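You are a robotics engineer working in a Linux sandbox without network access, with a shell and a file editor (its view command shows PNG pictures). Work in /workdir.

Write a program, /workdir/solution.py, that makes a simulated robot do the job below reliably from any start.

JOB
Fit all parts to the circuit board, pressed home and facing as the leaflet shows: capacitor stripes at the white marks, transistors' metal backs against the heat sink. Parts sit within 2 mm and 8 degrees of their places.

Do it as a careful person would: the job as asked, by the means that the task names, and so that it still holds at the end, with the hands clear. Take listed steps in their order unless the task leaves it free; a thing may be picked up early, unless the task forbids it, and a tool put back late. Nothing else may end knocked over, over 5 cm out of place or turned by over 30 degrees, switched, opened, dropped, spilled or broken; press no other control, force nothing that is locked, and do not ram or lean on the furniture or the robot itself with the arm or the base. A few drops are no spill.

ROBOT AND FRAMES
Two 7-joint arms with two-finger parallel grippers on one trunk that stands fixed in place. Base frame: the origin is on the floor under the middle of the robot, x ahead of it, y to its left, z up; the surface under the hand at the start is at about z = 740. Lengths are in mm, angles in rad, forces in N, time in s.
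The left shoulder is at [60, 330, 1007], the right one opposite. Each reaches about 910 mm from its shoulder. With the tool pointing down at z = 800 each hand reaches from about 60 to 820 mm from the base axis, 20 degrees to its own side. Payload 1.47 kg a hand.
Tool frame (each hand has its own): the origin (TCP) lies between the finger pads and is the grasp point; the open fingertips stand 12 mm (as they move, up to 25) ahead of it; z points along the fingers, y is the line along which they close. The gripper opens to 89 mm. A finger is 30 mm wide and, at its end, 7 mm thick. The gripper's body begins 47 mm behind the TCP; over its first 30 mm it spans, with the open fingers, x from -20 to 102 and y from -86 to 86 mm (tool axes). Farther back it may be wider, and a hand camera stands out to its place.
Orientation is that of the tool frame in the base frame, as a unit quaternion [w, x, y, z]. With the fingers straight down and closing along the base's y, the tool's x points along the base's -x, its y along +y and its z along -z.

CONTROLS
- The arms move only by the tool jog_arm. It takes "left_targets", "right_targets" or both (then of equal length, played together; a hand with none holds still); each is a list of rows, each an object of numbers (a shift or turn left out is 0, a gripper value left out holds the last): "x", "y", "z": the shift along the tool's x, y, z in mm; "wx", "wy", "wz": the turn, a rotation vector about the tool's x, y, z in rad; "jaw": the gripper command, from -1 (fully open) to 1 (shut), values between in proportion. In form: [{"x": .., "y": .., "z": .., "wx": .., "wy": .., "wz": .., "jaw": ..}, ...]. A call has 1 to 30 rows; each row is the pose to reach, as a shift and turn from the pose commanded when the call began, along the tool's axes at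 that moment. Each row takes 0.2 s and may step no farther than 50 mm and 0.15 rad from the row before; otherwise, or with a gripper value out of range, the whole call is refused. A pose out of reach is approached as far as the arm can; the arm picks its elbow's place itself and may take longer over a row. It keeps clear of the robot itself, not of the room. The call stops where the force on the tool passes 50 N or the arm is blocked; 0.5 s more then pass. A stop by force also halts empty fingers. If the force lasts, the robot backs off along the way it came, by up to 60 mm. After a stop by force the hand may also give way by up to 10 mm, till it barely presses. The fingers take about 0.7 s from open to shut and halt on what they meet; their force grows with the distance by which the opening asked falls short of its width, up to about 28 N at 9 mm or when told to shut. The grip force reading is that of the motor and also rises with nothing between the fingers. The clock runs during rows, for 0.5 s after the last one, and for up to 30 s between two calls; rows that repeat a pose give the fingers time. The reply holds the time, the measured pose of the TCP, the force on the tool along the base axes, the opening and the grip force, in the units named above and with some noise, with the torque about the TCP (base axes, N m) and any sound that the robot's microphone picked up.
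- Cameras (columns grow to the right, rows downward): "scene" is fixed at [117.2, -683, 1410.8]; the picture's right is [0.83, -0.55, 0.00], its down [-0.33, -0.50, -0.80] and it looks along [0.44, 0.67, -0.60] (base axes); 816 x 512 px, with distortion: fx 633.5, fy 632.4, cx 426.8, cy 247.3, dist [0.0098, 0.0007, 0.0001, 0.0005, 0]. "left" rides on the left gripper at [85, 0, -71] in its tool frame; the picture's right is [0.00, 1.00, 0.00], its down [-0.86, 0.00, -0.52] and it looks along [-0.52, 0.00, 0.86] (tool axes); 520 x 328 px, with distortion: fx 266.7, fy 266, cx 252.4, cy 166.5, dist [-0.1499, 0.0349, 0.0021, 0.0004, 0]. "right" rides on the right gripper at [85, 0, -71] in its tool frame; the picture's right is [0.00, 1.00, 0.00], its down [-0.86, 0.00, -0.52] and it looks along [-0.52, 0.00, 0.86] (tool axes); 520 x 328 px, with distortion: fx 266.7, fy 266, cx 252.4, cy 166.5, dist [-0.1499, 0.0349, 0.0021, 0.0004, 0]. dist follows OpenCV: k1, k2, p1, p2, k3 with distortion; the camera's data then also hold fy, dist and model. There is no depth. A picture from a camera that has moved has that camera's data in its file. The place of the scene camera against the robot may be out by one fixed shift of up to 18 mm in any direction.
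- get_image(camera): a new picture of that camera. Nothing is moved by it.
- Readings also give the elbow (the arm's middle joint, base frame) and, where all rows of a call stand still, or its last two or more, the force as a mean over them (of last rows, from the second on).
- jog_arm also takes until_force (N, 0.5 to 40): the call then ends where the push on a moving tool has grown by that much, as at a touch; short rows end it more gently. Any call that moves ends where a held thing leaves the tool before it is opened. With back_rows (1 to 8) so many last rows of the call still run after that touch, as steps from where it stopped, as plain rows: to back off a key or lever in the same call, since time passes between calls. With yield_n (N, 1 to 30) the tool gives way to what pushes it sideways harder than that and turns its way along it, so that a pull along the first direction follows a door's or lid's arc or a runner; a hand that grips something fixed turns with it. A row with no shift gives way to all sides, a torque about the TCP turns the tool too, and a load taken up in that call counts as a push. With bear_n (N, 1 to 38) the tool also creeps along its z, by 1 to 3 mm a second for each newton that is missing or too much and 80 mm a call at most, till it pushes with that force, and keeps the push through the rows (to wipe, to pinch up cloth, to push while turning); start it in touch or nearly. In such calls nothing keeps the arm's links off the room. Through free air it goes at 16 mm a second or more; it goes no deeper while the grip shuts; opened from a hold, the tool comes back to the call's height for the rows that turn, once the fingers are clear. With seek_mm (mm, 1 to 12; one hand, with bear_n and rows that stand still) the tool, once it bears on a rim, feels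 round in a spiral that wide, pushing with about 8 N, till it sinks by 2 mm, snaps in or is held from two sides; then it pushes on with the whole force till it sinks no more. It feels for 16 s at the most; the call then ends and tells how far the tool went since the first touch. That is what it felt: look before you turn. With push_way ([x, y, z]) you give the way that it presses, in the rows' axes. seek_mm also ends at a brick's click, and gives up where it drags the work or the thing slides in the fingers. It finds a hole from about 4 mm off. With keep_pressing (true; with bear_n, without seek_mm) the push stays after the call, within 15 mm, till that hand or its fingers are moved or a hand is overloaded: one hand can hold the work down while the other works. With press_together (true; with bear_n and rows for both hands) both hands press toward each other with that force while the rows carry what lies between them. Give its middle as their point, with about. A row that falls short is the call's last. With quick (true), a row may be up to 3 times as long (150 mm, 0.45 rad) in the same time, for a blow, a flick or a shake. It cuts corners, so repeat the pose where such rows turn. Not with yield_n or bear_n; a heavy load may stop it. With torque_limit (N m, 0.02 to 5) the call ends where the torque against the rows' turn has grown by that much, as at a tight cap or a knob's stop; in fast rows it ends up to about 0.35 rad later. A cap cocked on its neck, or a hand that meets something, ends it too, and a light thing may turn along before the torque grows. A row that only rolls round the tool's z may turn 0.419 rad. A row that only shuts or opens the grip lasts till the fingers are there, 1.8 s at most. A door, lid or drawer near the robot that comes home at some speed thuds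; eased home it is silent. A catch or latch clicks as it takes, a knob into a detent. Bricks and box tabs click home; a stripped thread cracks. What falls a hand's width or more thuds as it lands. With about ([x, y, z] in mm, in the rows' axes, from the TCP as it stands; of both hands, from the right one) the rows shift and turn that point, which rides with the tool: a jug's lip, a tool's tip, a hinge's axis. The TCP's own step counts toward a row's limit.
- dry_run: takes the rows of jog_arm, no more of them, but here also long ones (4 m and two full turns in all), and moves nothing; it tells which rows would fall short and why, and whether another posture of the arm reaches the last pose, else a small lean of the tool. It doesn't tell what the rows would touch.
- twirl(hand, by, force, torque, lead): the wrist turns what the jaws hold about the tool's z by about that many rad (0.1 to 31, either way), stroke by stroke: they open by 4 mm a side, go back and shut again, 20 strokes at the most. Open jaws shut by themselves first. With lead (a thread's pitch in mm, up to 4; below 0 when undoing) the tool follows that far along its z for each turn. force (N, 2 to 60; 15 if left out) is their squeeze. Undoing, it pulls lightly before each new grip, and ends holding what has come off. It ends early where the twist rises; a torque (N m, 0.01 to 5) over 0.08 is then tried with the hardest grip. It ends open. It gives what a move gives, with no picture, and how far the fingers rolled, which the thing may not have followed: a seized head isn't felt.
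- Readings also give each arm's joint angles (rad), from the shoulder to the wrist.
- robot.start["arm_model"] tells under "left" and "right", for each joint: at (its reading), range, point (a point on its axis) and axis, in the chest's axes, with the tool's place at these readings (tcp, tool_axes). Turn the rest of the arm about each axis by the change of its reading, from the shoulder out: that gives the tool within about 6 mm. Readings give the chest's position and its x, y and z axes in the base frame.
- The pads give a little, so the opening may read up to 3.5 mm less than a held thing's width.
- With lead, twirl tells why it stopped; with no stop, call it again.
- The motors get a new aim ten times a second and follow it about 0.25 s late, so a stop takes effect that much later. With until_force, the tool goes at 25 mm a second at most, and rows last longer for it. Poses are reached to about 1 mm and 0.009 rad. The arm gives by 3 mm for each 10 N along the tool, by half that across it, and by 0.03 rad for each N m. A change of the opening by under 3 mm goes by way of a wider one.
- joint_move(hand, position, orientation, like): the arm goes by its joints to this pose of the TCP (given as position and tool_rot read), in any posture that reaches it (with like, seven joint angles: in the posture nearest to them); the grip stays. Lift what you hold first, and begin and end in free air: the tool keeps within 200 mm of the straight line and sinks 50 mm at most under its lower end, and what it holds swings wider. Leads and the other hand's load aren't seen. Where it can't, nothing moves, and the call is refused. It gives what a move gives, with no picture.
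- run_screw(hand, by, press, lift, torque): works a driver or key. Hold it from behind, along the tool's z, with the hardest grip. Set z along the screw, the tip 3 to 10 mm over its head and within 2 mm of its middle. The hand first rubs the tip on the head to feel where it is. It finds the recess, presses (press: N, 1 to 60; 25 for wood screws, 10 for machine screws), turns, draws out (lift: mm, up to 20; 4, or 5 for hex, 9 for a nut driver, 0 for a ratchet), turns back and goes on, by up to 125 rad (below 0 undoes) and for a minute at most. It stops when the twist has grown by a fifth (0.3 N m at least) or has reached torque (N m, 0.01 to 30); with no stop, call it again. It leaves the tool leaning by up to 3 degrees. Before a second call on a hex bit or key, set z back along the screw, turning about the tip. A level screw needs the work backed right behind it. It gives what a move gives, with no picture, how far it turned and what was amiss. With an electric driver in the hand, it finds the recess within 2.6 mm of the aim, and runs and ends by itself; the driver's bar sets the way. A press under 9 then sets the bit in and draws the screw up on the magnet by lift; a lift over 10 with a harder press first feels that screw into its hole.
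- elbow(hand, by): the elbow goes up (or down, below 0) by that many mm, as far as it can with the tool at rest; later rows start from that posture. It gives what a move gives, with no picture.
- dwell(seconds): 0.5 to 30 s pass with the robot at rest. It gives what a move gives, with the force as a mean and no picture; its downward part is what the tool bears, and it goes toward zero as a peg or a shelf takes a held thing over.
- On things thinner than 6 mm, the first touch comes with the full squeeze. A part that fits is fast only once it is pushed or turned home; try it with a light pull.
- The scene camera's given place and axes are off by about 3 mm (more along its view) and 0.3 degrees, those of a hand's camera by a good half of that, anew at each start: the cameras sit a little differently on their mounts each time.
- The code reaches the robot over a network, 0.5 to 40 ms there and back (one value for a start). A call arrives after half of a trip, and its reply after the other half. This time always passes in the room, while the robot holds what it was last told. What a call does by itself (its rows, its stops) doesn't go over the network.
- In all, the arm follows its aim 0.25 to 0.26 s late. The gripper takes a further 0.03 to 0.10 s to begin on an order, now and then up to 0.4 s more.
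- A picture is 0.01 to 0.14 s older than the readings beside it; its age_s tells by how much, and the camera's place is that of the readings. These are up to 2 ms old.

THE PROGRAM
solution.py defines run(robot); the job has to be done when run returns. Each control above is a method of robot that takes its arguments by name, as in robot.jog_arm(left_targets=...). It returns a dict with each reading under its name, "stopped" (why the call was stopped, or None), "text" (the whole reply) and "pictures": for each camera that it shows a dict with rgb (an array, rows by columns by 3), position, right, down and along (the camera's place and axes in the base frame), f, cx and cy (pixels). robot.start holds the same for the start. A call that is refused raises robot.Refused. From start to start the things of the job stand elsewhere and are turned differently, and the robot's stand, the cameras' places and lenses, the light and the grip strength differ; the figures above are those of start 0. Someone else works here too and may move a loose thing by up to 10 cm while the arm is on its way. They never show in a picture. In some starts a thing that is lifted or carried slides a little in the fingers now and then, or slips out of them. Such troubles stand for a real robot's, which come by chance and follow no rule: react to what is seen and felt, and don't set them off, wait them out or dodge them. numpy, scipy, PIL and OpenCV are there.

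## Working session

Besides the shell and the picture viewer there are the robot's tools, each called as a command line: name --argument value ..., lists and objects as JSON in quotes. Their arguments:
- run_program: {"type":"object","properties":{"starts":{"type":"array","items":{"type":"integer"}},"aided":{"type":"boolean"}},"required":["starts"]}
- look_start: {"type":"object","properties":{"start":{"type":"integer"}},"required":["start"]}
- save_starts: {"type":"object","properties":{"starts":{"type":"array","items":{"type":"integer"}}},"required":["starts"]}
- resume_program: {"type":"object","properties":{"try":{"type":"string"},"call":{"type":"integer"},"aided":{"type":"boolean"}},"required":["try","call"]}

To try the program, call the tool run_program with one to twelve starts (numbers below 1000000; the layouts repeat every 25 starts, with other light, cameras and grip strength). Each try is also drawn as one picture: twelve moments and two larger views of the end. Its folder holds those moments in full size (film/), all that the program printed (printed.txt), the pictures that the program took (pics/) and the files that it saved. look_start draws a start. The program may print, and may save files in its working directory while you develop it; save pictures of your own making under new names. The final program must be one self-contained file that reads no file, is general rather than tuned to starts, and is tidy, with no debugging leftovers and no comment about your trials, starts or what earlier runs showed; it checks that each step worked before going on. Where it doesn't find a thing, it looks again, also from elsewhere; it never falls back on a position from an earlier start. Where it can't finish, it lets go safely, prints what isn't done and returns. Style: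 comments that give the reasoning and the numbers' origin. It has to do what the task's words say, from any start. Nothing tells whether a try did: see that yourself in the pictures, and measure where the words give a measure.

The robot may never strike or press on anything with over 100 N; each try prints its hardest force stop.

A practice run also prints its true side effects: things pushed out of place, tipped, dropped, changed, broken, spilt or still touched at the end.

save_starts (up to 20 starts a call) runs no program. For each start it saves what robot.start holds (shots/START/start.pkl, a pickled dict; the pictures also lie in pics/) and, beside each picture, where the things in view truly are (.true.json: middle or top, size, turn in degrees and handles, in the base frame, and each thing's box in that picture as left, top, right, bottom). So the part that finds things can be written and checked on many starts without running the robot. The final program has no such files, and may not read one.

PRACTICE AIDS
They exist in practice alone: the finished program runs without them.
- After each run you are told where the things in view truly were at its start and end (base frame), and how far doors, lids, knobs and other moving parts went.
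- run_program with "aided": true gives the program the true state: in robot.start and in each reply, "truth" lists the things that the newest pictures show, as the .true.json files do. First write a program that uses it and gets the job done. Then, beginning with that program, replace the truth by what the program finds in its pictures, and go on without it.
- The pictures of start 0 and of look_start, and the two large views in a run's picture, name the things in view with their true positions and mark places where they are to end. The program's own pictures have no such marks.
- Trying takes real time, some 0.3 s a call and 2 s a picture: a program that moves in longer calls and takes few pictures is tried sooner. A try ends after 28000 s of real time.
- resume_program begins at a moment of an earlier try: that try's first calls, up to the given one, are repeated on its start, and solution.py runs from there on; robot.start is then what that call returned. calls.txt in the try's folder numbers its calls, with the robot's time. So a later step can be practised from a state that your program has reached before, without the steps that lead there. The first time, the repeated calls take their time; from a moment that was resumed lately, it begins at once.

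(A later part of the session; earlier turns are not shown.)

```bash
cd /workdir; cat src/m8*.py
```

```text
# ---------------------------------------------------------------- handling a part

TOUCH = 8.0  # N: a move that should meet nothing ends at this push
PUSHES = (11, 18, 25, 32)  # N: parts snap home at 10 to 25; a push that starts far from its force overshoots


def widest_spare(T, width, boxes, choices):
    """The widest of these openings (a side) that leaves the hand at T a gap of 1 mm; else the last."""
    room = [gaps(hands(T[None], np.array([width]), spare), boxes, 1)[0] for spare in choices]
    return next((spare for spare, gap in zip(choices, room) if gap >= 1), choices[-1])


def still_there(arm, part, boxes):
    """Whether the hand that is about to take a part sees it where it was; someone may have moved it."""
    view = View(arm.photograph(), part.middle, part.kind.radius + 10, boxes)
    fit = Fit(part.kind, part.pose, [view])
    return fit.colour > -0.8 or fit.outline > 0.35


def close_on(arm, T, width):
    """Takes the open fingers along their length to T and shuts them on something so wide."""
    opened = arm.width
    try:
        for goal, step in ((T @ shift(-22 * Z), 12), (T, 5)):
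            if arm.slide(goal, step, until_force=TOUCH) and norm((arm.tool - T)[:3, 3]) > 2.5:
                raise Setback("the fingers met something on their way")
        arm.set_width(0)
        if not max(0.6, width - 7) < arm.width < width + 4:
            raise Setback("the fingers did not close on it as they should")
    except Setback:
        let_go(arm, (opened - arm.width) / 2)
        raise


def let_go(arm, spare):
    """Opens the fingers by spare a side and draws them back along their length."""
    arm.set_width(arm.width + GIVE + 2 * spare)
    if arm.held:
        arm.held.pose, arm.held = arm.tool @ arm.grip, None
    arm.slide(arm.tool @ shift(-60 * Z), 12, until_force=2 * TOUCH)


def pull_free(arm):
    """Lifts the part just taken straight up. The pull is light, as the fixture weighs only about 11 N.

    Pins may jam in the foam. Rocking the part over its rim by some 25 degrees levers them out.
    """
    T, P = arm.tool, arm.tool @ arm.grip
    if not arm.nudge(30 * Z, step=5, until_force=TOUCH):
        return
    if P[2, 2] > 0.9 and support(P[:3, 3]) == FOAM_TOP:
        sides = unit(T[:3, 1] * (1, 1, 0)) * [[1], [-1]]
        rims = shift(P[:3, 3] + arm.width / 2 * sides)
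        rocked = rims @ pose(turn(0.45 * np.cross(Z, sides))) @ inv(rims) @ T
        room = gaps(placed(rocked, arm.load()[:-len(arm.held.kind.boxes)]), arm.cell.things()[len(BENCH):])
        for k in np.argsort(-room):
            if room[k] > -4 and np.isfinite(arm.solve(rocked[k:k + 1])[1][0]):
                arm.slide(rocked[k], 1.5)
                if not arm.nudge(30 * Z, step=5, until_force=TOUCH):
                    return
                arm.slide(T, 1.5)
    let_go(arm, PICK_SPARE)
    raise Setback("it could not be lifted")


def pick_up(arm, part, grasp):
    cell, others = arm.cell, arm.cell.things(but=part)
    arm.other.park()
    T = part.pose @ grasp.pose
    arm.set_width(grasp.width + 2 * widest_spare(T, grasp.width, others, (7, 5, 3.5, PICK_SPARE)))
    arm.travel(hovering(arm, T))
    if not still_there(arm, part, others):
        raise Setback("it was moved")
    part.failed_grasps.append(grasp.pose)  # this matters only if it has to be picked up again
    close_on(arm, T, grasp.width)
    arm.held, arm.grip, arm.held_width = part, inv(arm.tool) @ part.pose, arm.width
    pull_free(arm)
    if arm.slide(shift(25 * Z) @ hovering(arm, T), 20):
        raise Setback("it could not be lifted")


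def showing_poses(holder):
    """How to show the held part to the other hand's camera: a tool pose, two further rolls, that hand's pose.

    The fingers point down and toward the camera, which looks a little into their tips, with the bench behind.
    """
    viewer, cell, kind = holder.other, holder.cell, holder.held.kind
    middle, obstacles = apply(holder.grip, kind.middle), cell.obstacles()
    places, place_costs = stations(holder, 120)
    axes = compass(rad(RANDOM.uniform(-40, 40, 120) - 90 * holder.sign), -rad(RANDOM.uniform(25, 55, 120)))
    T = pose(facing(axes, Z), places - axes * middle[2])
    q, cost = holder.solve(T)
    # All that the hand and its load sweep as the wrist rolls.
    swept = placed(pose(turn(rad(np.arange(0, 360, 30))[:, None] * Z)), holder.load()).reshape(-1, 4, 4)
    cost += place_costs + np.where(gaps(holder.body(q, T, swept), obstacles) > 22, 0, np.inf)
    R = downward_turns((20, 35, 50, 65), 30)
    views = R @ CAMERA_VIEW
    for i in np.argsort(cost)[:min(30, np.isfinite(cost).sum())]:
        slant = np.arccos(views @ axes[i])
        j = np.flatnonzero(abs(slant - rad(105)) < rad(20))
        V = pose(R[j], places[i] - (135 + kind.radius + norm(middle[:2])) * views[j] - R[j] @ CAMERA)
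        p, more = viewer.solve(V)
        room = gaps(viewer.body(p, V, hand_boxes(OPEN)), np.concatenate([obstacles, holder.body(q[i:i + 1], T[i:i + 1], swept)[0]]))
        plain = np.isin(cast(places[i], views[j], cell.things())[1], (FOAM, MAT))  # thin pins need a plain background
        more += 3 * abs(slant[j] - rad(105)) + 3 * views[j, 2] - plain + np.where(room > 18, 0, np.inf)
        if np.isfinite(more).any():
            V = V[more.argmin()]
            # The fingers hide the tool's y sides; its own camera sees the x side.
            toward = pose(facing(axes[i], apply(V, CAMERA) - places[i]), T[i, :3, 3])
            rolls = np.array([(20, 140, 215), (35, 155, 230)]) + 55 * (kind.radius > 50)  # the heat sink: broadside
            for poses in toward @ pose(turn(rad(np.r_[rolls, -rolls])[..., None] * Z)):
                joints, awkward = holder.solve(poses)
                if np.isfinite(awkward).all():
                    order = np.argsort(joints[:, 6] * (1 if holder.joints[6] < 0 else -1))
                    return poses[order[0]], joints[order[1:], 6], V
    raise NoWay("there is no room to look at it in the fingers")


def fit_in_hand(kind, grip, lead, width, views):
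    """Fits a part that is between the pads, at about grip, when they are so far apart.

    lead tells how sure the look on the bench was of the way it faces.
    """
    outer = kind.points[kind.few]

    def doubt(G):
        # Some of it is between the pads, and touches both.
        x, y, z = np.moveaxis(apply(G, outer), -1, 0)
        between = (abs(x) < PAD_HALF) & (z < tip(width))
        miss = sum(abs(np.where(between, s * y, -15).max(1) - width / 2) for s in (1, -1))
        turned = np.minimum(1, angle(inv(grip) @ G) / 2) ** 2
        # It can't have turned over between them. Here it is half hidden, and metal mirrors the dark hand.
        flipped = G[:, 1, :3] @ grip[1, :3] < -0.3
        return 0.03 * np.maximum(miss - 3, 0) + (np.clip(lead, 5, SURE) * turned + 3 * lead * flipped) / kind.areas.sum()

    def prior(G):
        # Pads that are on flat faces hold them square and in the middle.
        axis, size, bulk, _ = max(kind.holds, key=lambda h: abs(G[1, :3] @ h[0]))
        skew = cross(axis, G[1, :3])
        if norm(skew) > 0.25 or abs(size - width) > 3:
            return np.zeros(4)
        return np.r_[150 * skew * (1, 1, not kind.round), 4 * apply(G, bulk[:3, 3])[1]]

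    # It may have swung round the closing axis, or been mistaken for one of its lookalikes.
    starts = np.repeat(np.r_[[grip] * len(kind.lookalikes), grip @ kind.lookalikes], 200 // len(kind.lookalikes), 0)
    swings = pose(turn(RANDOM.normal(0, 0.35, (len(starts), 1)) * Y))
    pads = shift((tip(width) - 6) * Z)
    starts = np.r_[jiggle(kind, starts, 2, 0.08), jiggle(kind, pads @ swings @ inv(pads) @ starts, 3, 0.2)]
    return best_fit(kind, starts, views, [grip], doubt, prior)


def align(pictures, tools, width, load):
    """Corrects the place that the other hand's pictures were taken from, by the holder's dark fingers in them.

    Away from the board the two arms' readings disagree by up to 4 mm, more than a pin is thick.
    """
    match, reach = 0, 10
    for picture, T in zip(pictures, tools):
        middle = apply(T, (tip(width) - 15) * Z)
        view = View(picture, middle, 50, [])
        axes, eye = view.camera[:3, :3], view.camera[:3, 3]
        fingers, part = (cast(eye, view.rays().reshape(-1, 3) @ axes.T, placed(T, boxes))[0].reshape(view.depth.shape)
                         for boxes in (hand_boxes(width)[:4], load))
        mask = np.float32(fingers < 1e3)
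        outline = cv2.GaussianBlur(mask, (0, 0), 3) - cv2.GaussianBlur(mask, (0, 0), 1)
        outline *= 1 - cv2.dilate(mask * (part < fingers), np.ones((13, 13), np.uint8))
        match += cv2.matchTemplate(np.minimum(view.rgb.max(2), 160), outline[reach:-reach, reach:-reach], cv2.TM_CCOEFF)
    match *= np.exp(-((np.indices(match.shape) / reach - 1) ** 2).sum(0) / 2)  # small errors are likelier
    offset = axes[:, :2] @ (reach - np.array(cv2.minMaxLoc(match)[3])) * norm(middle - eye) / view.focal
    for picture in pictures:
        picture.reported = shift(picture.arm.base[:3, :3] @ offset) @ picture.reported


def show(holder):
    """Views of the held part: one from the holder's own camera, and three from the other hand's."""
    viewer, kind, things = holder.other, holder.held.kind, holder.cell.things()
    viewer.park()
    T, rolls, V = showing_poses(holder)
    holder.travel(T)
    shots = [(holder.photograph(), holder.tool)]
    viewer.set_width(OPEN)
    viewer.travel(V)
    shots.append((viewer.photograph(), holder.tool))
    for roll in rolls:
        holder.roll_to(roll)
        shots.append((viewer.photograph(), holder.tool))
    viewer.park()
    if kind.radius < 50:  # the heat sink hides too much of the fingers, and is large enough to do without
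        align(*zip(*shots[1:]), holder.width, placed(holder.grip, kind.boxes))
    return [View(picture, apply(T @ holder.grip, kind.middle), 1.3 * kind.radius + 18, things, T,
                 other_arm=picture.arm is viewer) for picture, T in shots]


def insist(action, *arguments):
    """Tries a move that picks its poses at random, till it finds a way."""
    for _ in range(3):
        with contextlib.suppress(NoWay):
            return action(*arguments)
    return action(*arguments)


def inspect(holder):
    """Measures how the part sits in the fingers."""
    views = insist(show, holder)
    part = holder.held
    fit = fit_in_hand(part.kind, holder.grip, part.lead, holder.width + GIVE, views)
    if fit.quality > 0.5 and fit.score > 0:  # a pose that is all but hidden has little against it, but nothing for it
        holder.grip = fit.pose
    if fit.quality < 0.75 or fit.score <= 0:
        raise Setback("it can't be made out in the fingers")


def hand_over(giver, grasp, P):
    """Passes the part to the other hand, which takes it by grasp while it is at P."""
    taker, part = giver.other, giver.held
    giver.travel(P @ inv(giver.grip))
    spare = widest_spare(grasp.pose, grasp.width, placed(inv(giver.grip), hand_boxes(giver.width)), (7, 5, 4))
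    taker.set_width(grasp.width + 2 * spare)
    taker.travel(P @ grasp.pose @ shift(-60 * Z))
    P = giver.tool @ giver.grip
    close_on(taker, P @ grasp.pose, grasp.width)
    giver.held, taker.held, taker.grip, taker.held_width = None, part, inv(taker.tool) @ P, taker.width
    let_go(giver, 4)
    giver.park()


def bear_down(arm, force, rows=2, **options):
    """Pushes straight down with so many N; returns what ended the push, or ""."""
    return arm.jog([{}] * rows, bear_n=force, push_way=(-arm.tool[2, :3]).tolist(), **options)["stopped"] or ""


def press_home(arm, goal):
    """Sets the pins over their holes and presses. True if the part is then fast; else it is lifted again."""
    T, kind, cell = goal @ inv(arm.grip), arm.held.kind, arm.cell

    def height():
        return (arm.tool @ arm.grip)[2, 3] - goal[2, 3]

    arm.travel(shift(ABOVE * Z) @ T)
    cell.snapped = False
    # Long moves end up to 1 mm off, so a short one follows.
    for above, step in ((kind.pin_length + 5, 12), (kind.pin_length + 2.5, 4)):
        arm.slide(shift(above * Z) @ T, step, until_force=TOUCH)
    if height() < kind.pin_length + 4:
        # A light touch first: a hard push on pins that miss their holes would lever the part round in the fingers.
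        arm.slide(shift(-3 * Z) @ T, 1.5, until_force=3)
        rim = min(height(), kind.pin_length)
        entered = cell.snapped or rim < kind.pin_length - 4
        entered = entered or "it sank" in bear_down(arm, 12, seek_mm=4) or height() < rim - 3
        for force in PUSHES:
            if entered and not cell.snapped:
                bear_down(arm, force, 8, yield_n=1.5)  # giving way sideways, it neither jams nor drags the fixture
    # A light pull, twice: the first stop may be no more than the push letting up.
    if cell.snapped or all(arm.nudge(8 * Z, step=1.2, until_force=4) for _ in range(2)):
        return True
    arm.nudge((ABOVE - height()) * Z, step=5, until_force=TOUCH)
    return False


def press_on(cell, part):
    """Presses with shut fingertips on top of a part that stands in its holes: that levels it and sends it home."""
    top, others = apply(part.pose, part.kind.height * Z), cell.things(but=part)
    # One fingertip, 7 mm thick, goes over the part's middle, so that a thin card doesn't meet the seam.
    T = (pose(downward_turns((0,), 90), top)[:, None] @ shift(np.array([3 * Y, -3 * Y]) - tip(0) * Z)).reshape(-1, 4, 4)
    low = shift(-3 * Z) @ T
    cost = abs(T[:, 0, 0]) + np.where(gaps(placed(low, hand_boxes(0)), others, 2) > 1, 0, np.inf)
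    costs = np.array([cost + arm.solve(T)[1] + arm.solve(shift(ABOVE * Z) @ T)[1] + arm.parked for arm in cell.arms])
    if np.isinf(costs.min()):
        return
    i, k = np.unravel_index(costs.argmin(), costs.shape)
    arm = cell.arms[i]
    arm.other.park()
    arm.travel(shift(ABOVE * Z) @ T[k])
    arm.set_width(0)
    if not arm.slide(shift(6 * Z) @ T[k], 12, until_force=TOUCH) and arm.slide(shift(-6 * Z) @ T[k], 1.5, until_force=3):
        for force in PUSHES:
            if force < 20 or not cell.snapped:
                bear_down(arm, force, 6, yield_n=1.5)
    arm.nudge(ABOVE * Z)


def lay_down(arm):
    """Lays the held part down at a free place within easy reach, the hand as upright as its faces allow."""
    cell, kind = arm.cell, arm.held.kind
    up = CUBE_TURNS[(CUBE_TURNS @ inv(arm.grip)[:3, 2])[:, 2].argmin()]
    R = turn(RANDOM.uniform(0, 2 * np.pi, (400, 1)) * Z) @ up
    places = RANDOM.uniform((-100, -320, 0), (70, 320, 0), (400, 3))
    P = pose(R, places - R @ kind.middle)
    corners = apply(P, kind.corners)
    floor = support(corners, RIMS).max(1)
    P[:, 2, 3] += floor - corners[..., 2].min(1)
    T = P @ inv(arm.grip)
    T[:, 2, 3] += np.maximum(0, 2 - gaps(placed(T, hand_boxes(arm.width + 12)), BENCH))
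    others = np.concatenate([cell.things(but=arm.held)[len(BENCH):], BENCH[5:]])
    cost = (np.maximum(arm.solve(T)[1], arm.solve(hovering(arm, T))[1]) + (floor - support(corners).min(1)) / 2
            - gaps(placed(T, arm.load()), others, 45) / 8 + (floor != FOAM_TOP))
    T = T[cost.argmin()]
    arm.other.park()
    arm.travel(shift(ABOVE * Z) @ T)
    arm.slide(shift(-3 * Z) @ T, 8, until_force=3)
    let_go(arm, 5)


def fit_part(plan, part):
    """Brings one part home, by as many handovers as it takes."""
    arm, grasp = plan.best_pick(part)
    pick_up(arm, part, grasp)
    misses = 0  # with each press that fails, another grasp becomes more worth a handover
    for _ in range(8):
        arm = plan.cell.holder()
        try:
            inspect(arm)
            held = grasp_list([(inv(arm.grip), arm.width + GIVE, 1.5 * misses)])
            costs = plan.fitting_costs(arm, held, least=0)[:, 0]
            passing = plan.handover(arm, held) if costs.min() > 3 else None
            if passing and passing[0].cost < costs.min():
                hand_over(arm, *passing)
                misses = 0
            elif np.isinf(costs.min()) or misses == 4:
                break
            elif press_home(arm, plan.home @ part.kind.ways[costs.argmin()]):
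                let_go(arm, widest_spare(arm.tool, arm.width + GIVE, plan.hard, (4, 2.5, RELEASE_SPARE)))
                return
            else:
                misses += 1
        except Setback:
            if not plan.cell.holder():
                raise
    raise Setback("it can't be brought home as it is held")


def check_fitted(cell, part, home):
    """Looks whether the part stands at its home, facing the right way. Only two looks that both deny it count."""
    kind, middle, others = part.kind, apply(home, part.kind.middle), cell.things(but=part)
    for _ in range(2):
        part.pose = home
        best = locate(kind, middle, cell.close_pictures(middle, kind.radius), others, seeds=[home])
        if best:
            there = Fit(kind, *refine(kind, home, best.views, (3, 2, 2)))
            beaten = best.quality > 1 and best.score > there.score + SURE / 2 and difference(kind, best.pose, home) > 6
            if there.quality > 0.6 and abs(apply(there.pose, kind.middle) - middle).max() < 2.5 and not beaten:
                return
            part.pose = best.pose
    raise Setback("it does not sit in its place as it should")


def recover(cell):
    """After a setback nothing stays in the fingers."""
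    arm = cell.holder()
    with contextlib.suppress(Setback):
        if arm:
            insist(lay_down, arm)
    with contextlib.suppress(Setback):
        if cell.holder():  # straight down, then
            arm.nudge(-300 * Z, until_force=3)
            let_go(arm, 5)


def fill(cell, kind, home):
    """Fits a part of this kind to its home; returns why it couldn't be done, or None."""
    plan, reason, cell.snapped = Plan(cell, kind, home), None, False
    for _ in range(12):
        part = None
        try:
            part = cell.next_part(kind)
            if not part:
                return "it was not found"
            # It may have left the fingers with its pins in the holes, and need no more than a push.
            in_holes = difference(kind, shift(np.clip(home[2, 3] - part.pose[2, 3], -kind.pin_length + 2, 0) * Z) @ part.pose, home) < 5
            if in_holes:
                press_on(cell, part)
            if not (in_holes and cell.snapped):
                fit_part(plan, part)
                if home[2, 3] > 0 or not cell.snapped:  # the sockets have play enough for a part to snap in askew
                    press_on(cell, part)
            check_fitted(cell, part, home)
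            part.pose = part.home = home
            return None
        except Setback as setback:
            reason = str(setback)
        recover(cell)
        if part in cell.parts:
            part.setbacks += 1
            if part.setbacks == 4:  # it may be no such part at all
                cell.give_up(part)
    return reason


def run(robot):
    cell = Cell(robot)
    try:
        cell.survey()
    except Setback as setback:
        print(f"Nothing was fitted: {setback}.")
        return
    todo = [(kind, home, None) for kind in cell.kinds for home in kind.homes]
    for _ in range(2):  # what could not be done in its turn gets another at the end
        todo = [(kind, home, reason) for kind, home, _ in todo if (reason := fill(cell, kind, home))]
    for arm in cell.arms:
        with contextlib.suppress(Setback):
            arm.park()
    for kind, home, reason in todo:
        print(f"Not fitted: the {kind.name} at {home[:2, 3]} mm from the board's middle; {reason}.")
```

```bash
cd /workdir; cat src/m0*.py src/m1*.py src/m2*.py
```

```text
"""Fits the fourteen loose parts to the controller board, in the leaflet's order.

Each arm first calibrates its camera on the board's solder rings; from then on all is
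reckoned in the board's frame (origin in the middle of its top face, x away from the
robot, y to the left, z up; mm and rad). Parts are found by fitting solid models to
several pictures. A part is picked up, measured in the fingers by the other hand's
camera, passed to the other hand if it is held the wrong way for fitting, pressed home
and looked at once more. Sizes and colours were measured in the hand cameras' pictures.
"""
import contextlib
import copy
import functools
import itertools

import cv2
import numpy as np
from scipy.sparse.csgraph import dijkstra
from scipy.spatial import KDTree
from scipy.spatial.transform import Rotation

cv2.setNumThreads(1)
inv = np.linalg.inv
norm = np.linalg.norm
rad = np.radians
X, Y, Z = np.eye(3)
DOWN = np.diag([-1.0, 1.0, -1.0])  # the tool's axes with the fingers straight down
RANDOM = np.random.default_rng(0)


class Setback(Exception):
    """A step did not work; the part has to be looked for again."""


class NoWay(Setback):
    """An arm can't get to a pose. Nothing was touched, so another pose may be tried."""


# ---------------------------------------------------------------- geometry

def unit(v):
    v = np.asarray(v, float)
    return v / (norm(v, axis=-1, keepdims=True) + 1e-12)


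def cross(a, b):
    """np.cross along the last axis, without its overhead."""
    return a[..., [1, 2, 0]] * b[..., [2, 0, 1]] - a[..., [2, 0, 1]] * b[..., [1, 2, 0]]


def turn(vector):
    """Rotation matrices from rotation vectors."""
    vector = np.array(vector, float)
    return Rotation.from_rotvec(vector.reshape(-1, 3)).as_matrix().reshape(vector.shape + (3,))


def angle(R):
    """By how much rotation matrices (or poses) turn."""
    return np.arccos(np.clip((R[..., 0, 0] + R[..., 1, 1] + R[..., 2, 2] - 1) / 2, -1, 1))


def pose(R=np.eye(3), p=(0, 0, 0)):
    """4 x 4 poses from rotations and positions; either may be a stack."""
    R, p = np.asarray(R, float), np.asarray(p, float)
    T = np.zeros(np.broadcast_shapes(R.shape[:-2], p.shape[:-1]) + (4, 4))
    T[..., :3, :3], T[..., :3, 3], T[..., 3, 3] = R, p, 1
    return T


def shift(p):
    return pose(p=p)


def apply(T, points):
    """Points of a pose's own frame, in the frame that the pose is given in."""
    points = np.asarray(points, float)
    place = T[..., :3, 3] if points.ndim == 1 else T[..., None, :3, 3]
    return points @ T[..., :3, :3].swapaxes(-1, -2) + place


def facing(z, x):
    """The rotation with this z axis and an x axis as near to x as can be."""
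    z = unit(z)
    y = unit(np.cross(z, x))
    return np.stack([np.cross(y, z), y, z], -1)


def compass(azimuth, elevation=0.0):
    azimuth, elevation = np.broadcast_arrays(azimuth, elevation)
    flat = np.cos(elevation)
    return np.stack([flat * np.cos(azimuth), flat * np.sin(azimuth), np.sin(elevation)], -1)


def box(x, y, z, stuff=0):
    """A box from its three ranges: a pose whose last row holds half sizes and a material."""
    ends = np.array([x, y, z], float)
    b = shift(ends.mean(1))
    b[3] = *abs(ends[:, 1] - ends[:, 0]) / 2, stuff
    return b


def placed(T, boxes):
    """Boxes moved by a pose, or by each of a stack of poses."""
    out = np.empty(np.broadcast_shapes(T.shape[:-2] + (1, 4, 4), boxes.shape))
    out[..., :3, :] = T[..., None, :3, :3] @ boxes[..., :3, :]
    out[..., :3, 3] += T[..., None, :3, 3]
    out[..., 3, :] = boxes[..., 3, :]
    return out


def gaps(A, B, far=30.0):
    """For each set of boxes in the stack A, its least gap to the boxes B (up to far).

    B is one set or a stack like A. The gap is the widest one along the fifteen
    separating axes: never more than the true distance, and below 0 on overlap.
    """
    most = max(1, 100000 // max(1, A.shape[1] * B.shape[-3] + 10))
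    if len(A) > most:  # in portions, to keep the memory small
        return np.concatenate([gaps(A[k:k + most], B if B.ndim == 3 else B[k:k + most], far)
                               for k in range(0, len(A), most)])
    least = np.full(len(A), float(far))
    span_a, span_b = ((abs(S[..., :3, :3]) @ S[..., 3, :3, None])[..., 0] for S in (A, B))
    near = True
    for k in range(3):
        apart = abs(A[..., :, None, k, 3] - B[..., None, :, k, 3])
        near = near & (apart - span_a[..., :, None, k] - span_b[..., None, :, k] < far)
    n, i, j = np.nonzero(near)
    a, b = A[n, i], B[j] if B.ndim == 3 else B[n, j]
    C = a[:, :3, :3].swapaxes(1, 2) @ b[:, :3, :3]
    t = (b[:, None, :3, 3] - a[:, None, :3, 3]) @ a[:, :3, :3]
    own, other = np.broadcast_to(np.eye(3), C.shape), C.swapaxes(1, 2)
    crossed = unit(np.cross(own[:, :, None], other[:, None]).reshape(-1, 9, 3) + 1e-7)
    axes = np.concatenate([own, other, crossed], 1)
    wide = (abs(axes @ t.swapaxes(1, 2)) - abs(axes) @ a[:, 3, :3, None]
            - abs(axes @ C) @ b[:, 3, :3, None])
    np.minimum.at(least, n, wide.max((1, 2)))
    return least


def cast(eye, rays, boxes):
    """How far unit rays from eye go till they meet a box (10 m at most), and that box's material."""
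    rays, depth, stuff = np.float32(rays.T), np.full(len(rays), 1e4, np.float32), np.zeros(len(rays), int)
    for b in np.float32(boxes):
        to, reach = b[:3, 3] - np.float32(eye), norm(b[3, :3])
        k = np.flatnonzero(to @ rays > (np.sqrt(to @ to - reach ** 2) if to @ to > reach ** 2 else -np.inf))
        if len(k):
            slope = 1 / (b[:3, :3].T @ rays[:, k] + 1e-9)
            middle, half = (to @ b[:3, :3])[:, None] * slope, b[3, :3, None] * abs(slope)
            enter, leave = (middle - half).max(0), (middle + half).min(0)
            hit = (enter < leave) & (enter > 0) & (enter < depth[k])
            depth[k[hit]], stuff[k[hit]] = enter[hit], b[3, 3]
    return depth, stuff


def gauss_newton(residuals, x, rounds=4):
    for _ in range(rounds):
        r = residuals(x)
        J = np.array([(residuals(x + 1e-3 * e) - r) / 1e-3 for e in np.eye(len(x))]).T
        x = x - np.linalg.lstsq(J, r, rcond=None)[0]
    return x


def spread_out(features, cost, count, taken=(), enough=1.0):
    """Indices of cheap candidates whose features differ from each other's and from those taken."""
    chosen, taken = [], list(taken)
    for _ in range(min(count, len(cost))):
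        apart = np.min([norm(features - t, axis=1) for t in taken] + [np.full(len(cost), enough)], 0)
        chosen.append(int(np.argmax(apart - 0.25 * cost)))
        taken.append(features[chosen[-1]])
    return chosen


# ---------------------------------------------------------------- the bench

(UNKNOWN, WOOD, MAT, FOAM, PCB, STEEL, BLACK, METAL, WHITE, BLUE, GREEN, RED, YELLOW, ORANGE,
 COPPER, GOLD, FINS, PRINT, PIN, FINGER, GILT) = range(21)

TABLE_HEIGHT = 740.0  # in the base frame, from the task
TABLE, MAT_TOP, FOAM_TOP = -30.0, -19.0, -7.0  # heights against the board's top face
FOAM_PADS = [np.array([-10.0, y, FOAM_TOP]) for y in (248, -248)]

BENCH = np.array([
    box((-235, 600), (-900, 900), (-90, TABLE), WOOD),
    box((-205, 135), (-360, 360), (-40, MAT_TOP - 0.5), WOOD),  # the tray under the mat
    box((-195, 125), (-350, 350), (-40, MAT_TOP), MAT),
    box((-115, 95), (153, 343), (-40, FOAM_TOP), FOAM),
    box((-115, 95), (-343, -153), (-40, FOAM_TOP), FOAM),
    box((-80, 80), (-124, 124), (-40, -0.1), STEEL),  # the fixture
    box((-65, 65), (-105, 105), (-40, 0), PCB),
    *(box(x, (s * 102, s * 121), (-40, 5), STEEL) for x in ((-33, -23), (21, 31)) for s in (1, -1)),  # its clamps
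    box((-18, 14), (-98, -66), (-5, 10.5), STEEL),  # the relay's socket
    box((-55.5, -44.5), (-18, 22), (-5, 8.5), WHITE),  # the card's slot
    box((-56.5, -43.5), (-60.5, -27.5), (-5, 10.5), ORANGE),  # the fuse holders
    box((-56.5, -43.5), (-99.5, -66.5), (-5, 10.5), YELLOW)])

ROOM = np.array([
    box((-1500, 600), (625, 700), (-90, 900)), box((430, 600), (-900, 700), (-90, 900)),  # walls
    box((-1500, -440), (575, 700), (200, 900)),  # the hooks of the pegboard beside the left elbow
    box((-350, 600), (-1500, -760), (-90, 280))])  # the things on the next bench

LOOSE_LAYER = box((-235, 300), (-560, 560), (TABLE, 22))[None]  # where a part may be that has not been seen

# The solder rings (x, y, outer radius): heat sink, transistors, capacitors, choke, terminals.
RINGS = np.array([(52, y, 3.0) for y in (64, -64)]
                 + [(38.35, y + d, 2.1) for y in (54, 18, -18, -54) for d in (5.45, 0, -5.45)]
                 + [(-2, y + d, 2.2) for y in (80, 40, 0) for d in (5, -5)]
                 + [(-2, -40 + d, 2.3) for d in (8, -8)]
                 + [(-52, y + d, 2.3) for y in (84, 48) for d in (6.5, -6.5)])
RING_POINTS = RINGS * [1, 1, 0]

# The leaflet is a sheet 420 wide that leans back by 30 degrees from its foot.
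LEAFLET_LEAN = turn(rad(30) * Y)
LEAFLET = np.concatenate([placed(pose(LEAFLET_LEAN), box((0, 5), (-210, 210), (0, 310), WHITE)[None]),
                          box((0, 190), (-210, 210), (0, 2), WHITE)[None]])


def height_map():
    """The bench's height at each whole mm, from -500 to 500 both ways."""
    heights = np.full((1001, 1001), TABLE, np.float32)
    for b in BENCH[1:]:
        (i0, j0), (i1, j1) = (np.int32(500 + b[:2, 3] + s * b[3, :2]) for s in (-1, 1))
        heights[i0:i1, j0:j1] = np.maximum(heights[i0:i1, j0:j1], b[2, 3] + b[3, 2])
    return cv2.erode(heights, np.ones((5, 5), np.uint8))  # steps are known to 2 mm only


HEIGHTS = height_map()
RIMS = cv2.dilate(HEIGHTS, np.ones((19, 19), np.uint8))  # the highest within 7 mm


def support(points, heights=HEIGHTS):
    """The height of the bench under these points."""
    at = np.clip(points[..., :2] + 500, 0, 1000).astype(int)
    return heights[at[..., 0], at[..., 1]]


# ---------------------------------------------------------------- the parts
# A part's frame has its origin where it meets the board (or its socket), and the board's
# axes when it faces as the leaflet shows.

class Prism:
    """A convex outline (anticlockwise, in the two axes after axis) drawn out along axis."""

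    def __init__(self, outline, axis, span, stuff, edges=True):
        self.stuff = stuff
        low, high = (np.roll(np.c_[np.full(len(outline), s), outline], axis, 1) for s in span)
        n = len(outline)
        self.corners = np.r_[low, high]
        self.faces = [np.array([low[k - 1], low[k], high[k], high[k - 1]]) for k in range(n)] + [low[::-1], high]
        self.normals = np.array([unit(np.cross(f[1] - f[0], f[2] - f[1])) for f in self.faces])
        self.offsets = np.array([f[0] @ m for f, m in zip(self.faces, self.normals)])
        m = self.normals
        self.edges = [e for k in range(n) for e in ((low[k - 1], low[k], m[k], m[n]),
                                                    (high[k - 1], high[k], m[k], m[n + 1]),
                                                    (low[k], high[k], m[k], m[(k + 1) % n])) if edges]

    def depth(self, points):
        """How deep points lie inside."""
        return (self.offsets - points @ self.normals.T).min(-1)


def block(x, y, z, stuff, edges=True):
    return Prism([(x[0], y[0]), (x[1], y[0]), (x[1], y[1]), (x[0], y[1])], 2, z, stuff, edges)


def rod(centre, radius, axis, span, stuff, sides=24):
    return Prism(centre + radius * compass(np.arange(sides) * 2 * np.pi / sides)[:, :2], axis, span, stuff)


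def about(middle, size):
    return middle - size / 2, middle + size / 2


def pins(ys, length, thick=1.1, wide=1.1, top=0):
    return [block(about(0, thick), about(y, wide), (-length, top), PIN) for y in ys]


def even_fractions(n):
    """n points spread evenly over the unit square (the R2 sequence)."""
    return (0.5 + np.arange(n)[:, None] * [0.7548776662, 0.5698402910]) % 1


AROUND = compass(2.399963 * np.arange(200), np.arcsin(np.linspace(-0.995, 0.995, 200)))  # even directions
CUBE_TURNS = Rotation.create_group("O").as_matrix()
HALF_TURNS = np.array([np.eye(3), turn(np.pi * X), turn(np.pi * Y), turn(np.pi * Z)])


class Kind:
    """A kind of part: its looks, its bulk, where the pads may take it and where it belongs.

    boxes: its bulk. holds: (closing axis, width, box that the pads may press on, extra cost).
    lookalikes: turns about its middle that leave the outline much the same.
    either_way: it may also be fitted turned by half a turn.
    back: the material of a broad face, which may be nearly all that shows of it.
    """

    def __init__(self, name, prisms, boxes, holds, homes, lookalikes, either_way=False, back=None, spacing=1.0):
        self.name, self.prisms, self.boxes, self.holds = name, prisms, np.array(boxes), holds
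        self.homes = [shift(p) for p in homes]
        self.round = len(holds) > 6  # the pads may take it from any side
        self.ways = [np.eye(4), pose(turn(np.pi * Z))] if either_way else [np.eye(4)]
        self.corners = np.concatenate([p.corners for p in prisms])
        self.pin_length, self.height = -self.corners[:, 2].min(), self.corners[:, 2].max()
        self.middle = self.boxes[0, :3, 3]
        self.radius = norm(self.corners - self.middle, axis=1).max()
        self.lookalikes = shift(self.middle) @ pose(lookalikes) @ shift(-self.middle)
        self.materials = sorted({p.stuff for p in prisms})
        self.sample_faces(spacing)
        self.sample_edges(1.3 * spacing)
        main = np.bincount(self.layers, self.areas).argmax()  # the material that shows most
        self.boxes[:, 3, 3] = self.stuff = self.materials[main]
        self.looks = [main] + ([self.materials.index(back)] if back else [])

    def buried(self, points, own, depth):
        return np.any([p.depth(points) > depth for p in self.prisms if p is not own], 0)

    def sample_faces(self, spacing):
        """Points spread over the outer surface, and a few of them for quick searches."""
        rows = []
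        for prism in self.prisms:
            for face, normal in zip(prism.faces, prism.normals):
                a, b = face[1:-1] - face[0], face[2:] - face[0]
                areas = np.cumsum(norm(np.cross(a, b), axis=1)) / 2
                n = int(np.ceil(areas[-1] / spacing ** 2))
                k = np.searchsorted(areas, (np.arange(n) + 0.5) / n * areas[-1])
                f = even_fractions(n)
                f = np.where(f.sum(1, keepdims=True) > 1, 1 - f, f)
                points = face[0] + f[:, :1] * a[k] + f[:, 1:] * b[k]
                points = points[~self.buried(points + 0.02 * normal, prism, 0)]
                rest = *normal, areas[-1] / n, self.materials.index(prism.stuff)
                rows.append(np.c_[points, np.tile(rest, (len(points), 1))])
        rows = np.concatenate(rows)
        # In a k-d tree's order neighbours follow each other, so that every n-th point makes an even sample.
        rows = rows[KDTree(rows * (1, 1, 1, 10, 10, 10, 0, 1000), leafsize=1).indices]
        self.points, self.normals, self.areas, self.layers = rows[:, :3], rows[:, 3:6], rows[:, 6], rows[:, 7].astype(int)
        # Pins and marks tell which way a part faces, so they get more than their share of weight and points.
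        self.areas *= np.clip((np.bincount(self.layers, self.areas) / self.areas.sum()) ** -0.5 / 2.5, 1, 5)[self.layers]
        density = np.bincount(self.layers, self.areas)[self.layers] ** -0.5
        total = np.cumsum(self.areas * density)
        self.few = np.searchsorted(total, (np.arange(400) + 0.5) / 400 * total[-1])
        self.few_areas = np.float32([np.maximum(self.normals[self.few] @ d, 0) * total[-1] / 400 / density[self.few]
                                     * ~self.hidden(self.points[self.few], 200 * d) for d in AROUND])

    def sample_edges(self, spacing):
        """Points on the edges: place, direction, the two faces' normals and the length they stand for."""
        rows = []
        for prism in (p for p in self.prisms if p.edges):
            own = []
            for a, b, m1, m2 in prism.edges:
                n = int(np.ceil(norm(b - a) / spacing))
                own += [np.r_[a + (k + 0.5) / n * (b - a), unit(b - a), m1, m2, norm(b - a) / n]
                        for k in range(n) if norm(b - a) > 0.7]
            own = np.array(own)
            # An edge that runs over another prism is buried just outside both of its faces.
            sunk = self.buried(own[:, :3] + 0.1 * (own[:, 6:9] + own[:, 9:12]), prism, 0)
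            rows.append(own[~sunk])
        self.edges = np.concatenate(rows)

    def hidden(self, points, eye):
        """Which of its points the part itself hides from an eye (all in its own frame)."""
        hidden = np.zeros(len(points), bool)
        for prism in (p for p in self.prisms if np.ptp(p.corners, axis=0).min() > 1.2):
            start = prism.normals @ points.T - prism.offsets[:, None] + 0.15
            end = (prism.normals @ eye - prism.offsets + 0.15)[:, None]
            t = start / (start - end + 1e-9)
            enter = np.where(start > 0, np.where(end < 0, t, 2), 0).max(0)
            hidden |= enter < np.where((start <= 0) & (end > 0), t, 1).min(0)
        return hidden


def hold(axis, x, y, z, extra=0.0):
    bulk = box(x, y, z)
    return np.eye(3)[axis], 2 * bulk[3, axis], bulk, extra


def transistor():
    body = (-2.5, 2.5), (-8, 8), (3.5, 24.5)
    prisms = [block(*body, BLACK), block((2, 2.6), (-6.8, 6.8), (4.7, 24.3), METAL)] + pins((-5.45, 0, 5.45), 8.5, 0.6, 1.2, 3.5)
    # Pads on its flat faces keep to the upper half, so that some of the body shows beside them.
    holds = [hold(0, *body[:2], (12.5, 24.5)), hold(1, *body, 0.5)]
    return Kind("transistor", prisms, [box(*body), box((-0.5, 0.5), (-6, 6), (-8.5, 3.5))], holds,
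                [(38.35, y, 0) for y in (54, 18, -18, -54)], HALF_TURNS, back=METAL, spacing=0.7)


def heat_sink():
    body = (-9.7, 9.7), (-74.7, 74.7), (0, 37.6)
    fins = block((-6, 9.75), (-72.7, 72.7), (-0.05, 37.65), FINS, edges=False)
    return Kind("heat sink", [block(*body, GOLD), fins] + pins((-64, 64), 8, 2.6, 2.6),
                [box(*body)] + [box((-1.5, 1.5), about(y, 3), (-8, 0)) for y in (-64, 64)],
                [hold(0, *body), hold(2, *body)], [(52, 0, 0)], HALF_TURNS, back=GOLD, spacing=2.0)


def capacitor():
    stripe = 12.6 * compass(rad(np.linspace(57, 123, 5)))[:, :2]
    prisms = [rod((0, 0), 12.5, 2, (0, 32), BLUE), rod((0, 0), 10.3, 2, (31.5, 32.1), WHITE),
              Prism(stripe, 2, (1.5, 31), WHITE), block((-4.3, 4.3), (8, 12.5), (31.5, 32.3), WHITE)] + pins((-5, 5), 6)
    # Three slabs stand for the round can.
    slabs = [placed(pose(turn(rad(a) * Z)), box((-12.5, 12.5), (-6, 6), (0, 32))[None])[0] for a in (0, 60, 120)]
    holds = [(compass(a), 25, placed(pose(turn(a * Z)), box((-12.5, 12.5), (-1, 1), (1, 31))[None])[0], 0)
             for a in rad(np.arange(0, 180, 15))]
    spins = turn(rad(np.arange(0, 360, 20))[:, None] * Z)
    return Kind("capacitor", prisms, slabs + [box((-0.7, 0.7), (-5.7, 5.7), (-6, 0))], holds,
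                [(-2, y, 0) for y in (80, 40, 0)], np.r_[spins, turn(np.pi * X) @ spins])


def relay():
    body = (-13.7, 13.7), (-13.7, 13.7), (0, 24.5)
    blades = [block(about(8, 0.8), about(0, 6.3), (-9.5, 0), PIN)] + [
        block(about(x, 6.3), about(y, 0.8), (-9.5, 0), PIN) for x, y in ((-1.2, 8.5), (-1.2, -8.5), (-7.5, 0))]
    text = [block((0.8, 4.6), (-7.5, 7.5), (24, 24.55), PRINT, False), block((-4.6, -0.8), (-10.5, 10.5), (24, 24.55), PRINT, False)]
    return Kind("relay", [block(*body, BLACK)] + blades + text, [box(*body), box((-11, 8.5), (-9, 9), (-9.5, 0))],
                [hold(0, *body), hold(1, *body), hold(2, (-9, 8), (-8, 8), (-9.5, 24.5), 4)], [(-2, -82, 10.5)], CUBE_TURNS)


def choke():
    foot = (-8, 8), (-13, 13), (0, 2.5)
    prisms = [rod((0, 15.7), 12.6, 0, (-5, 5), COPPER),
              block(*foot, BLACK)] + pins((-8, 8), 6, 1.3, 1.3)
    ring = [placed(pose(turn(rad(a) * X), 15.7 * Z), box((-6.5, 6.5), (-13, 13), (-6.2, 6.2))[None])[0] for a in (0, 60, 120)]
    holds = [hold(0, (-6.3, 6.3), (-8, 8), (8, 25.5)), hold(1, (-5, 5), (-13, 13), (0, 17))]
    return Kind("choke", prisms, ring + [box(*foot), box((-0.7, 0.7), (-8.7, 8.7), (-6, 0))], holds,
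                [(-2, -40, 0)], turn(rad(np.arange(0, 360, 30))[:, None] * X), either_way=True)


def terminal():
    body = (-7, 7), (-13, 13), (0, 18)
    prisms = ([Prism([(0, -7), (11, -7), (18, -4), (18, 7), (0, 7)], 1, (-13, 13), GREEN)] + pins((-6.5, 6.5), 6, 1.2, 1.2)
              + [block((-7.1, -6.5), about(y, 7), (2.5, 9.5), BLACK) for y in (-6.5, 6.5)]
              + [rod((1.5, y), 3, 2, (17.5, 19), METAL, 12) for y in (-6.5, 6.5)])
    holds = [hold(0, (-7, 7), (-13, 13), (0, 11)), hold(1, (-6, 7), (-13, 13), (0, 18)), hold(2, (-1, 1), (-7, 7), (-6, 19), 5)]
    return Kind("terminal", prisms, [box(*body), box((-0.7, 0.7), (-7.2, 7.2), (-6, 0))], holds,
                [(-52, y, 0) for y in (84, 48)], CUBE_TURNS[abs(CUBE_TURNS[:, 1, 1]) > 0.5])


def fuse(name, stuff, y):
    body = (-4.3, 4.3), (-14.5, 14.5), (0, 21)
    prisms = ([block((-3.6, 3.6), (-14.5, 14.5), (0, 18), stuff), block((-4.4, 4.4), (-14.5, 14.5), (18, 21), stuff)]
              + pins((-8.25, 8.25), 9, 0.8, 8))
    return Kind(name, prisms, [box(*body), box((-0.5, 0.5), (-12.3, 12.3), (-9, 0))],
                [hold(0, *body), hold(1, *body), hold(2, (-0.5, 0.5), (-12, 12), (-9, 21), 4)],
                [(-50, y, 10.5)], CUBE_TURNS[CUBE_TURNS[:, 0, 0] > 0.5], either_way=True)


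def logic_card():
    sheet = (-0.8, 0.8), (-18, 18), (0, 26)
    header, chip = ((-2.5, 2.5), (-17, 17), (0, 3)), ((-3.3, -0.5), (-7, 7), (8.3, 22.3))
    tabs = [block((-0.8, 0.8), y, (-7, 0), GOLD) for y in ((-15, -6.2), (-1.1, 15))]
    pads = [block((-1.1, -0.5), about(y, 4.4), about(z, 2.4), GILT, False) for y in (-12.7, 12.7) for z in (8.2, 13, 17.8, 22.6)]
    return Kind("logic card", [block(*sheet, RED), block(*header, BLACK), block(*chip, BLACK)] + tabs + pads,
                [box(*sheet), box(*header), box(*chip), box((-0.8, 0.8), (-15, 15), (-7, 0))],
                [hold(0, *sheet), hold(1, *sheet, 0.5)], [(-50, 2, 8.5)], HALF_TURNS)


def kinds_in_order():
    """The kinds of parts in the order of the leaflet's steps."""
    return [transistor(), heat_sink(), capacitor(), relay(), choke(), terminal(),
            fuse("yellow fuse", YELLOW, -83), fuse("orange fuse", ORANGE, -44), logic_card()]


class Part:
    """One part, where it was last seen."""

    def __init__(self, kind, T):
        self.kind, self.pose = kind, T
        self.home = None  # its place on the board, once it is fitted
        self.lead = 0.0  # how sure it is which way it faces
        self.failed_grasps, self.setbacks = [], 0

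    @property
    def fitted(self):
        return self.home is not None

    @property
    def middle(self):
        return apply(self.pose, self.kind.middle)

    def boxes(self):
        return placed(self.pose, self.kind.boxes)
```

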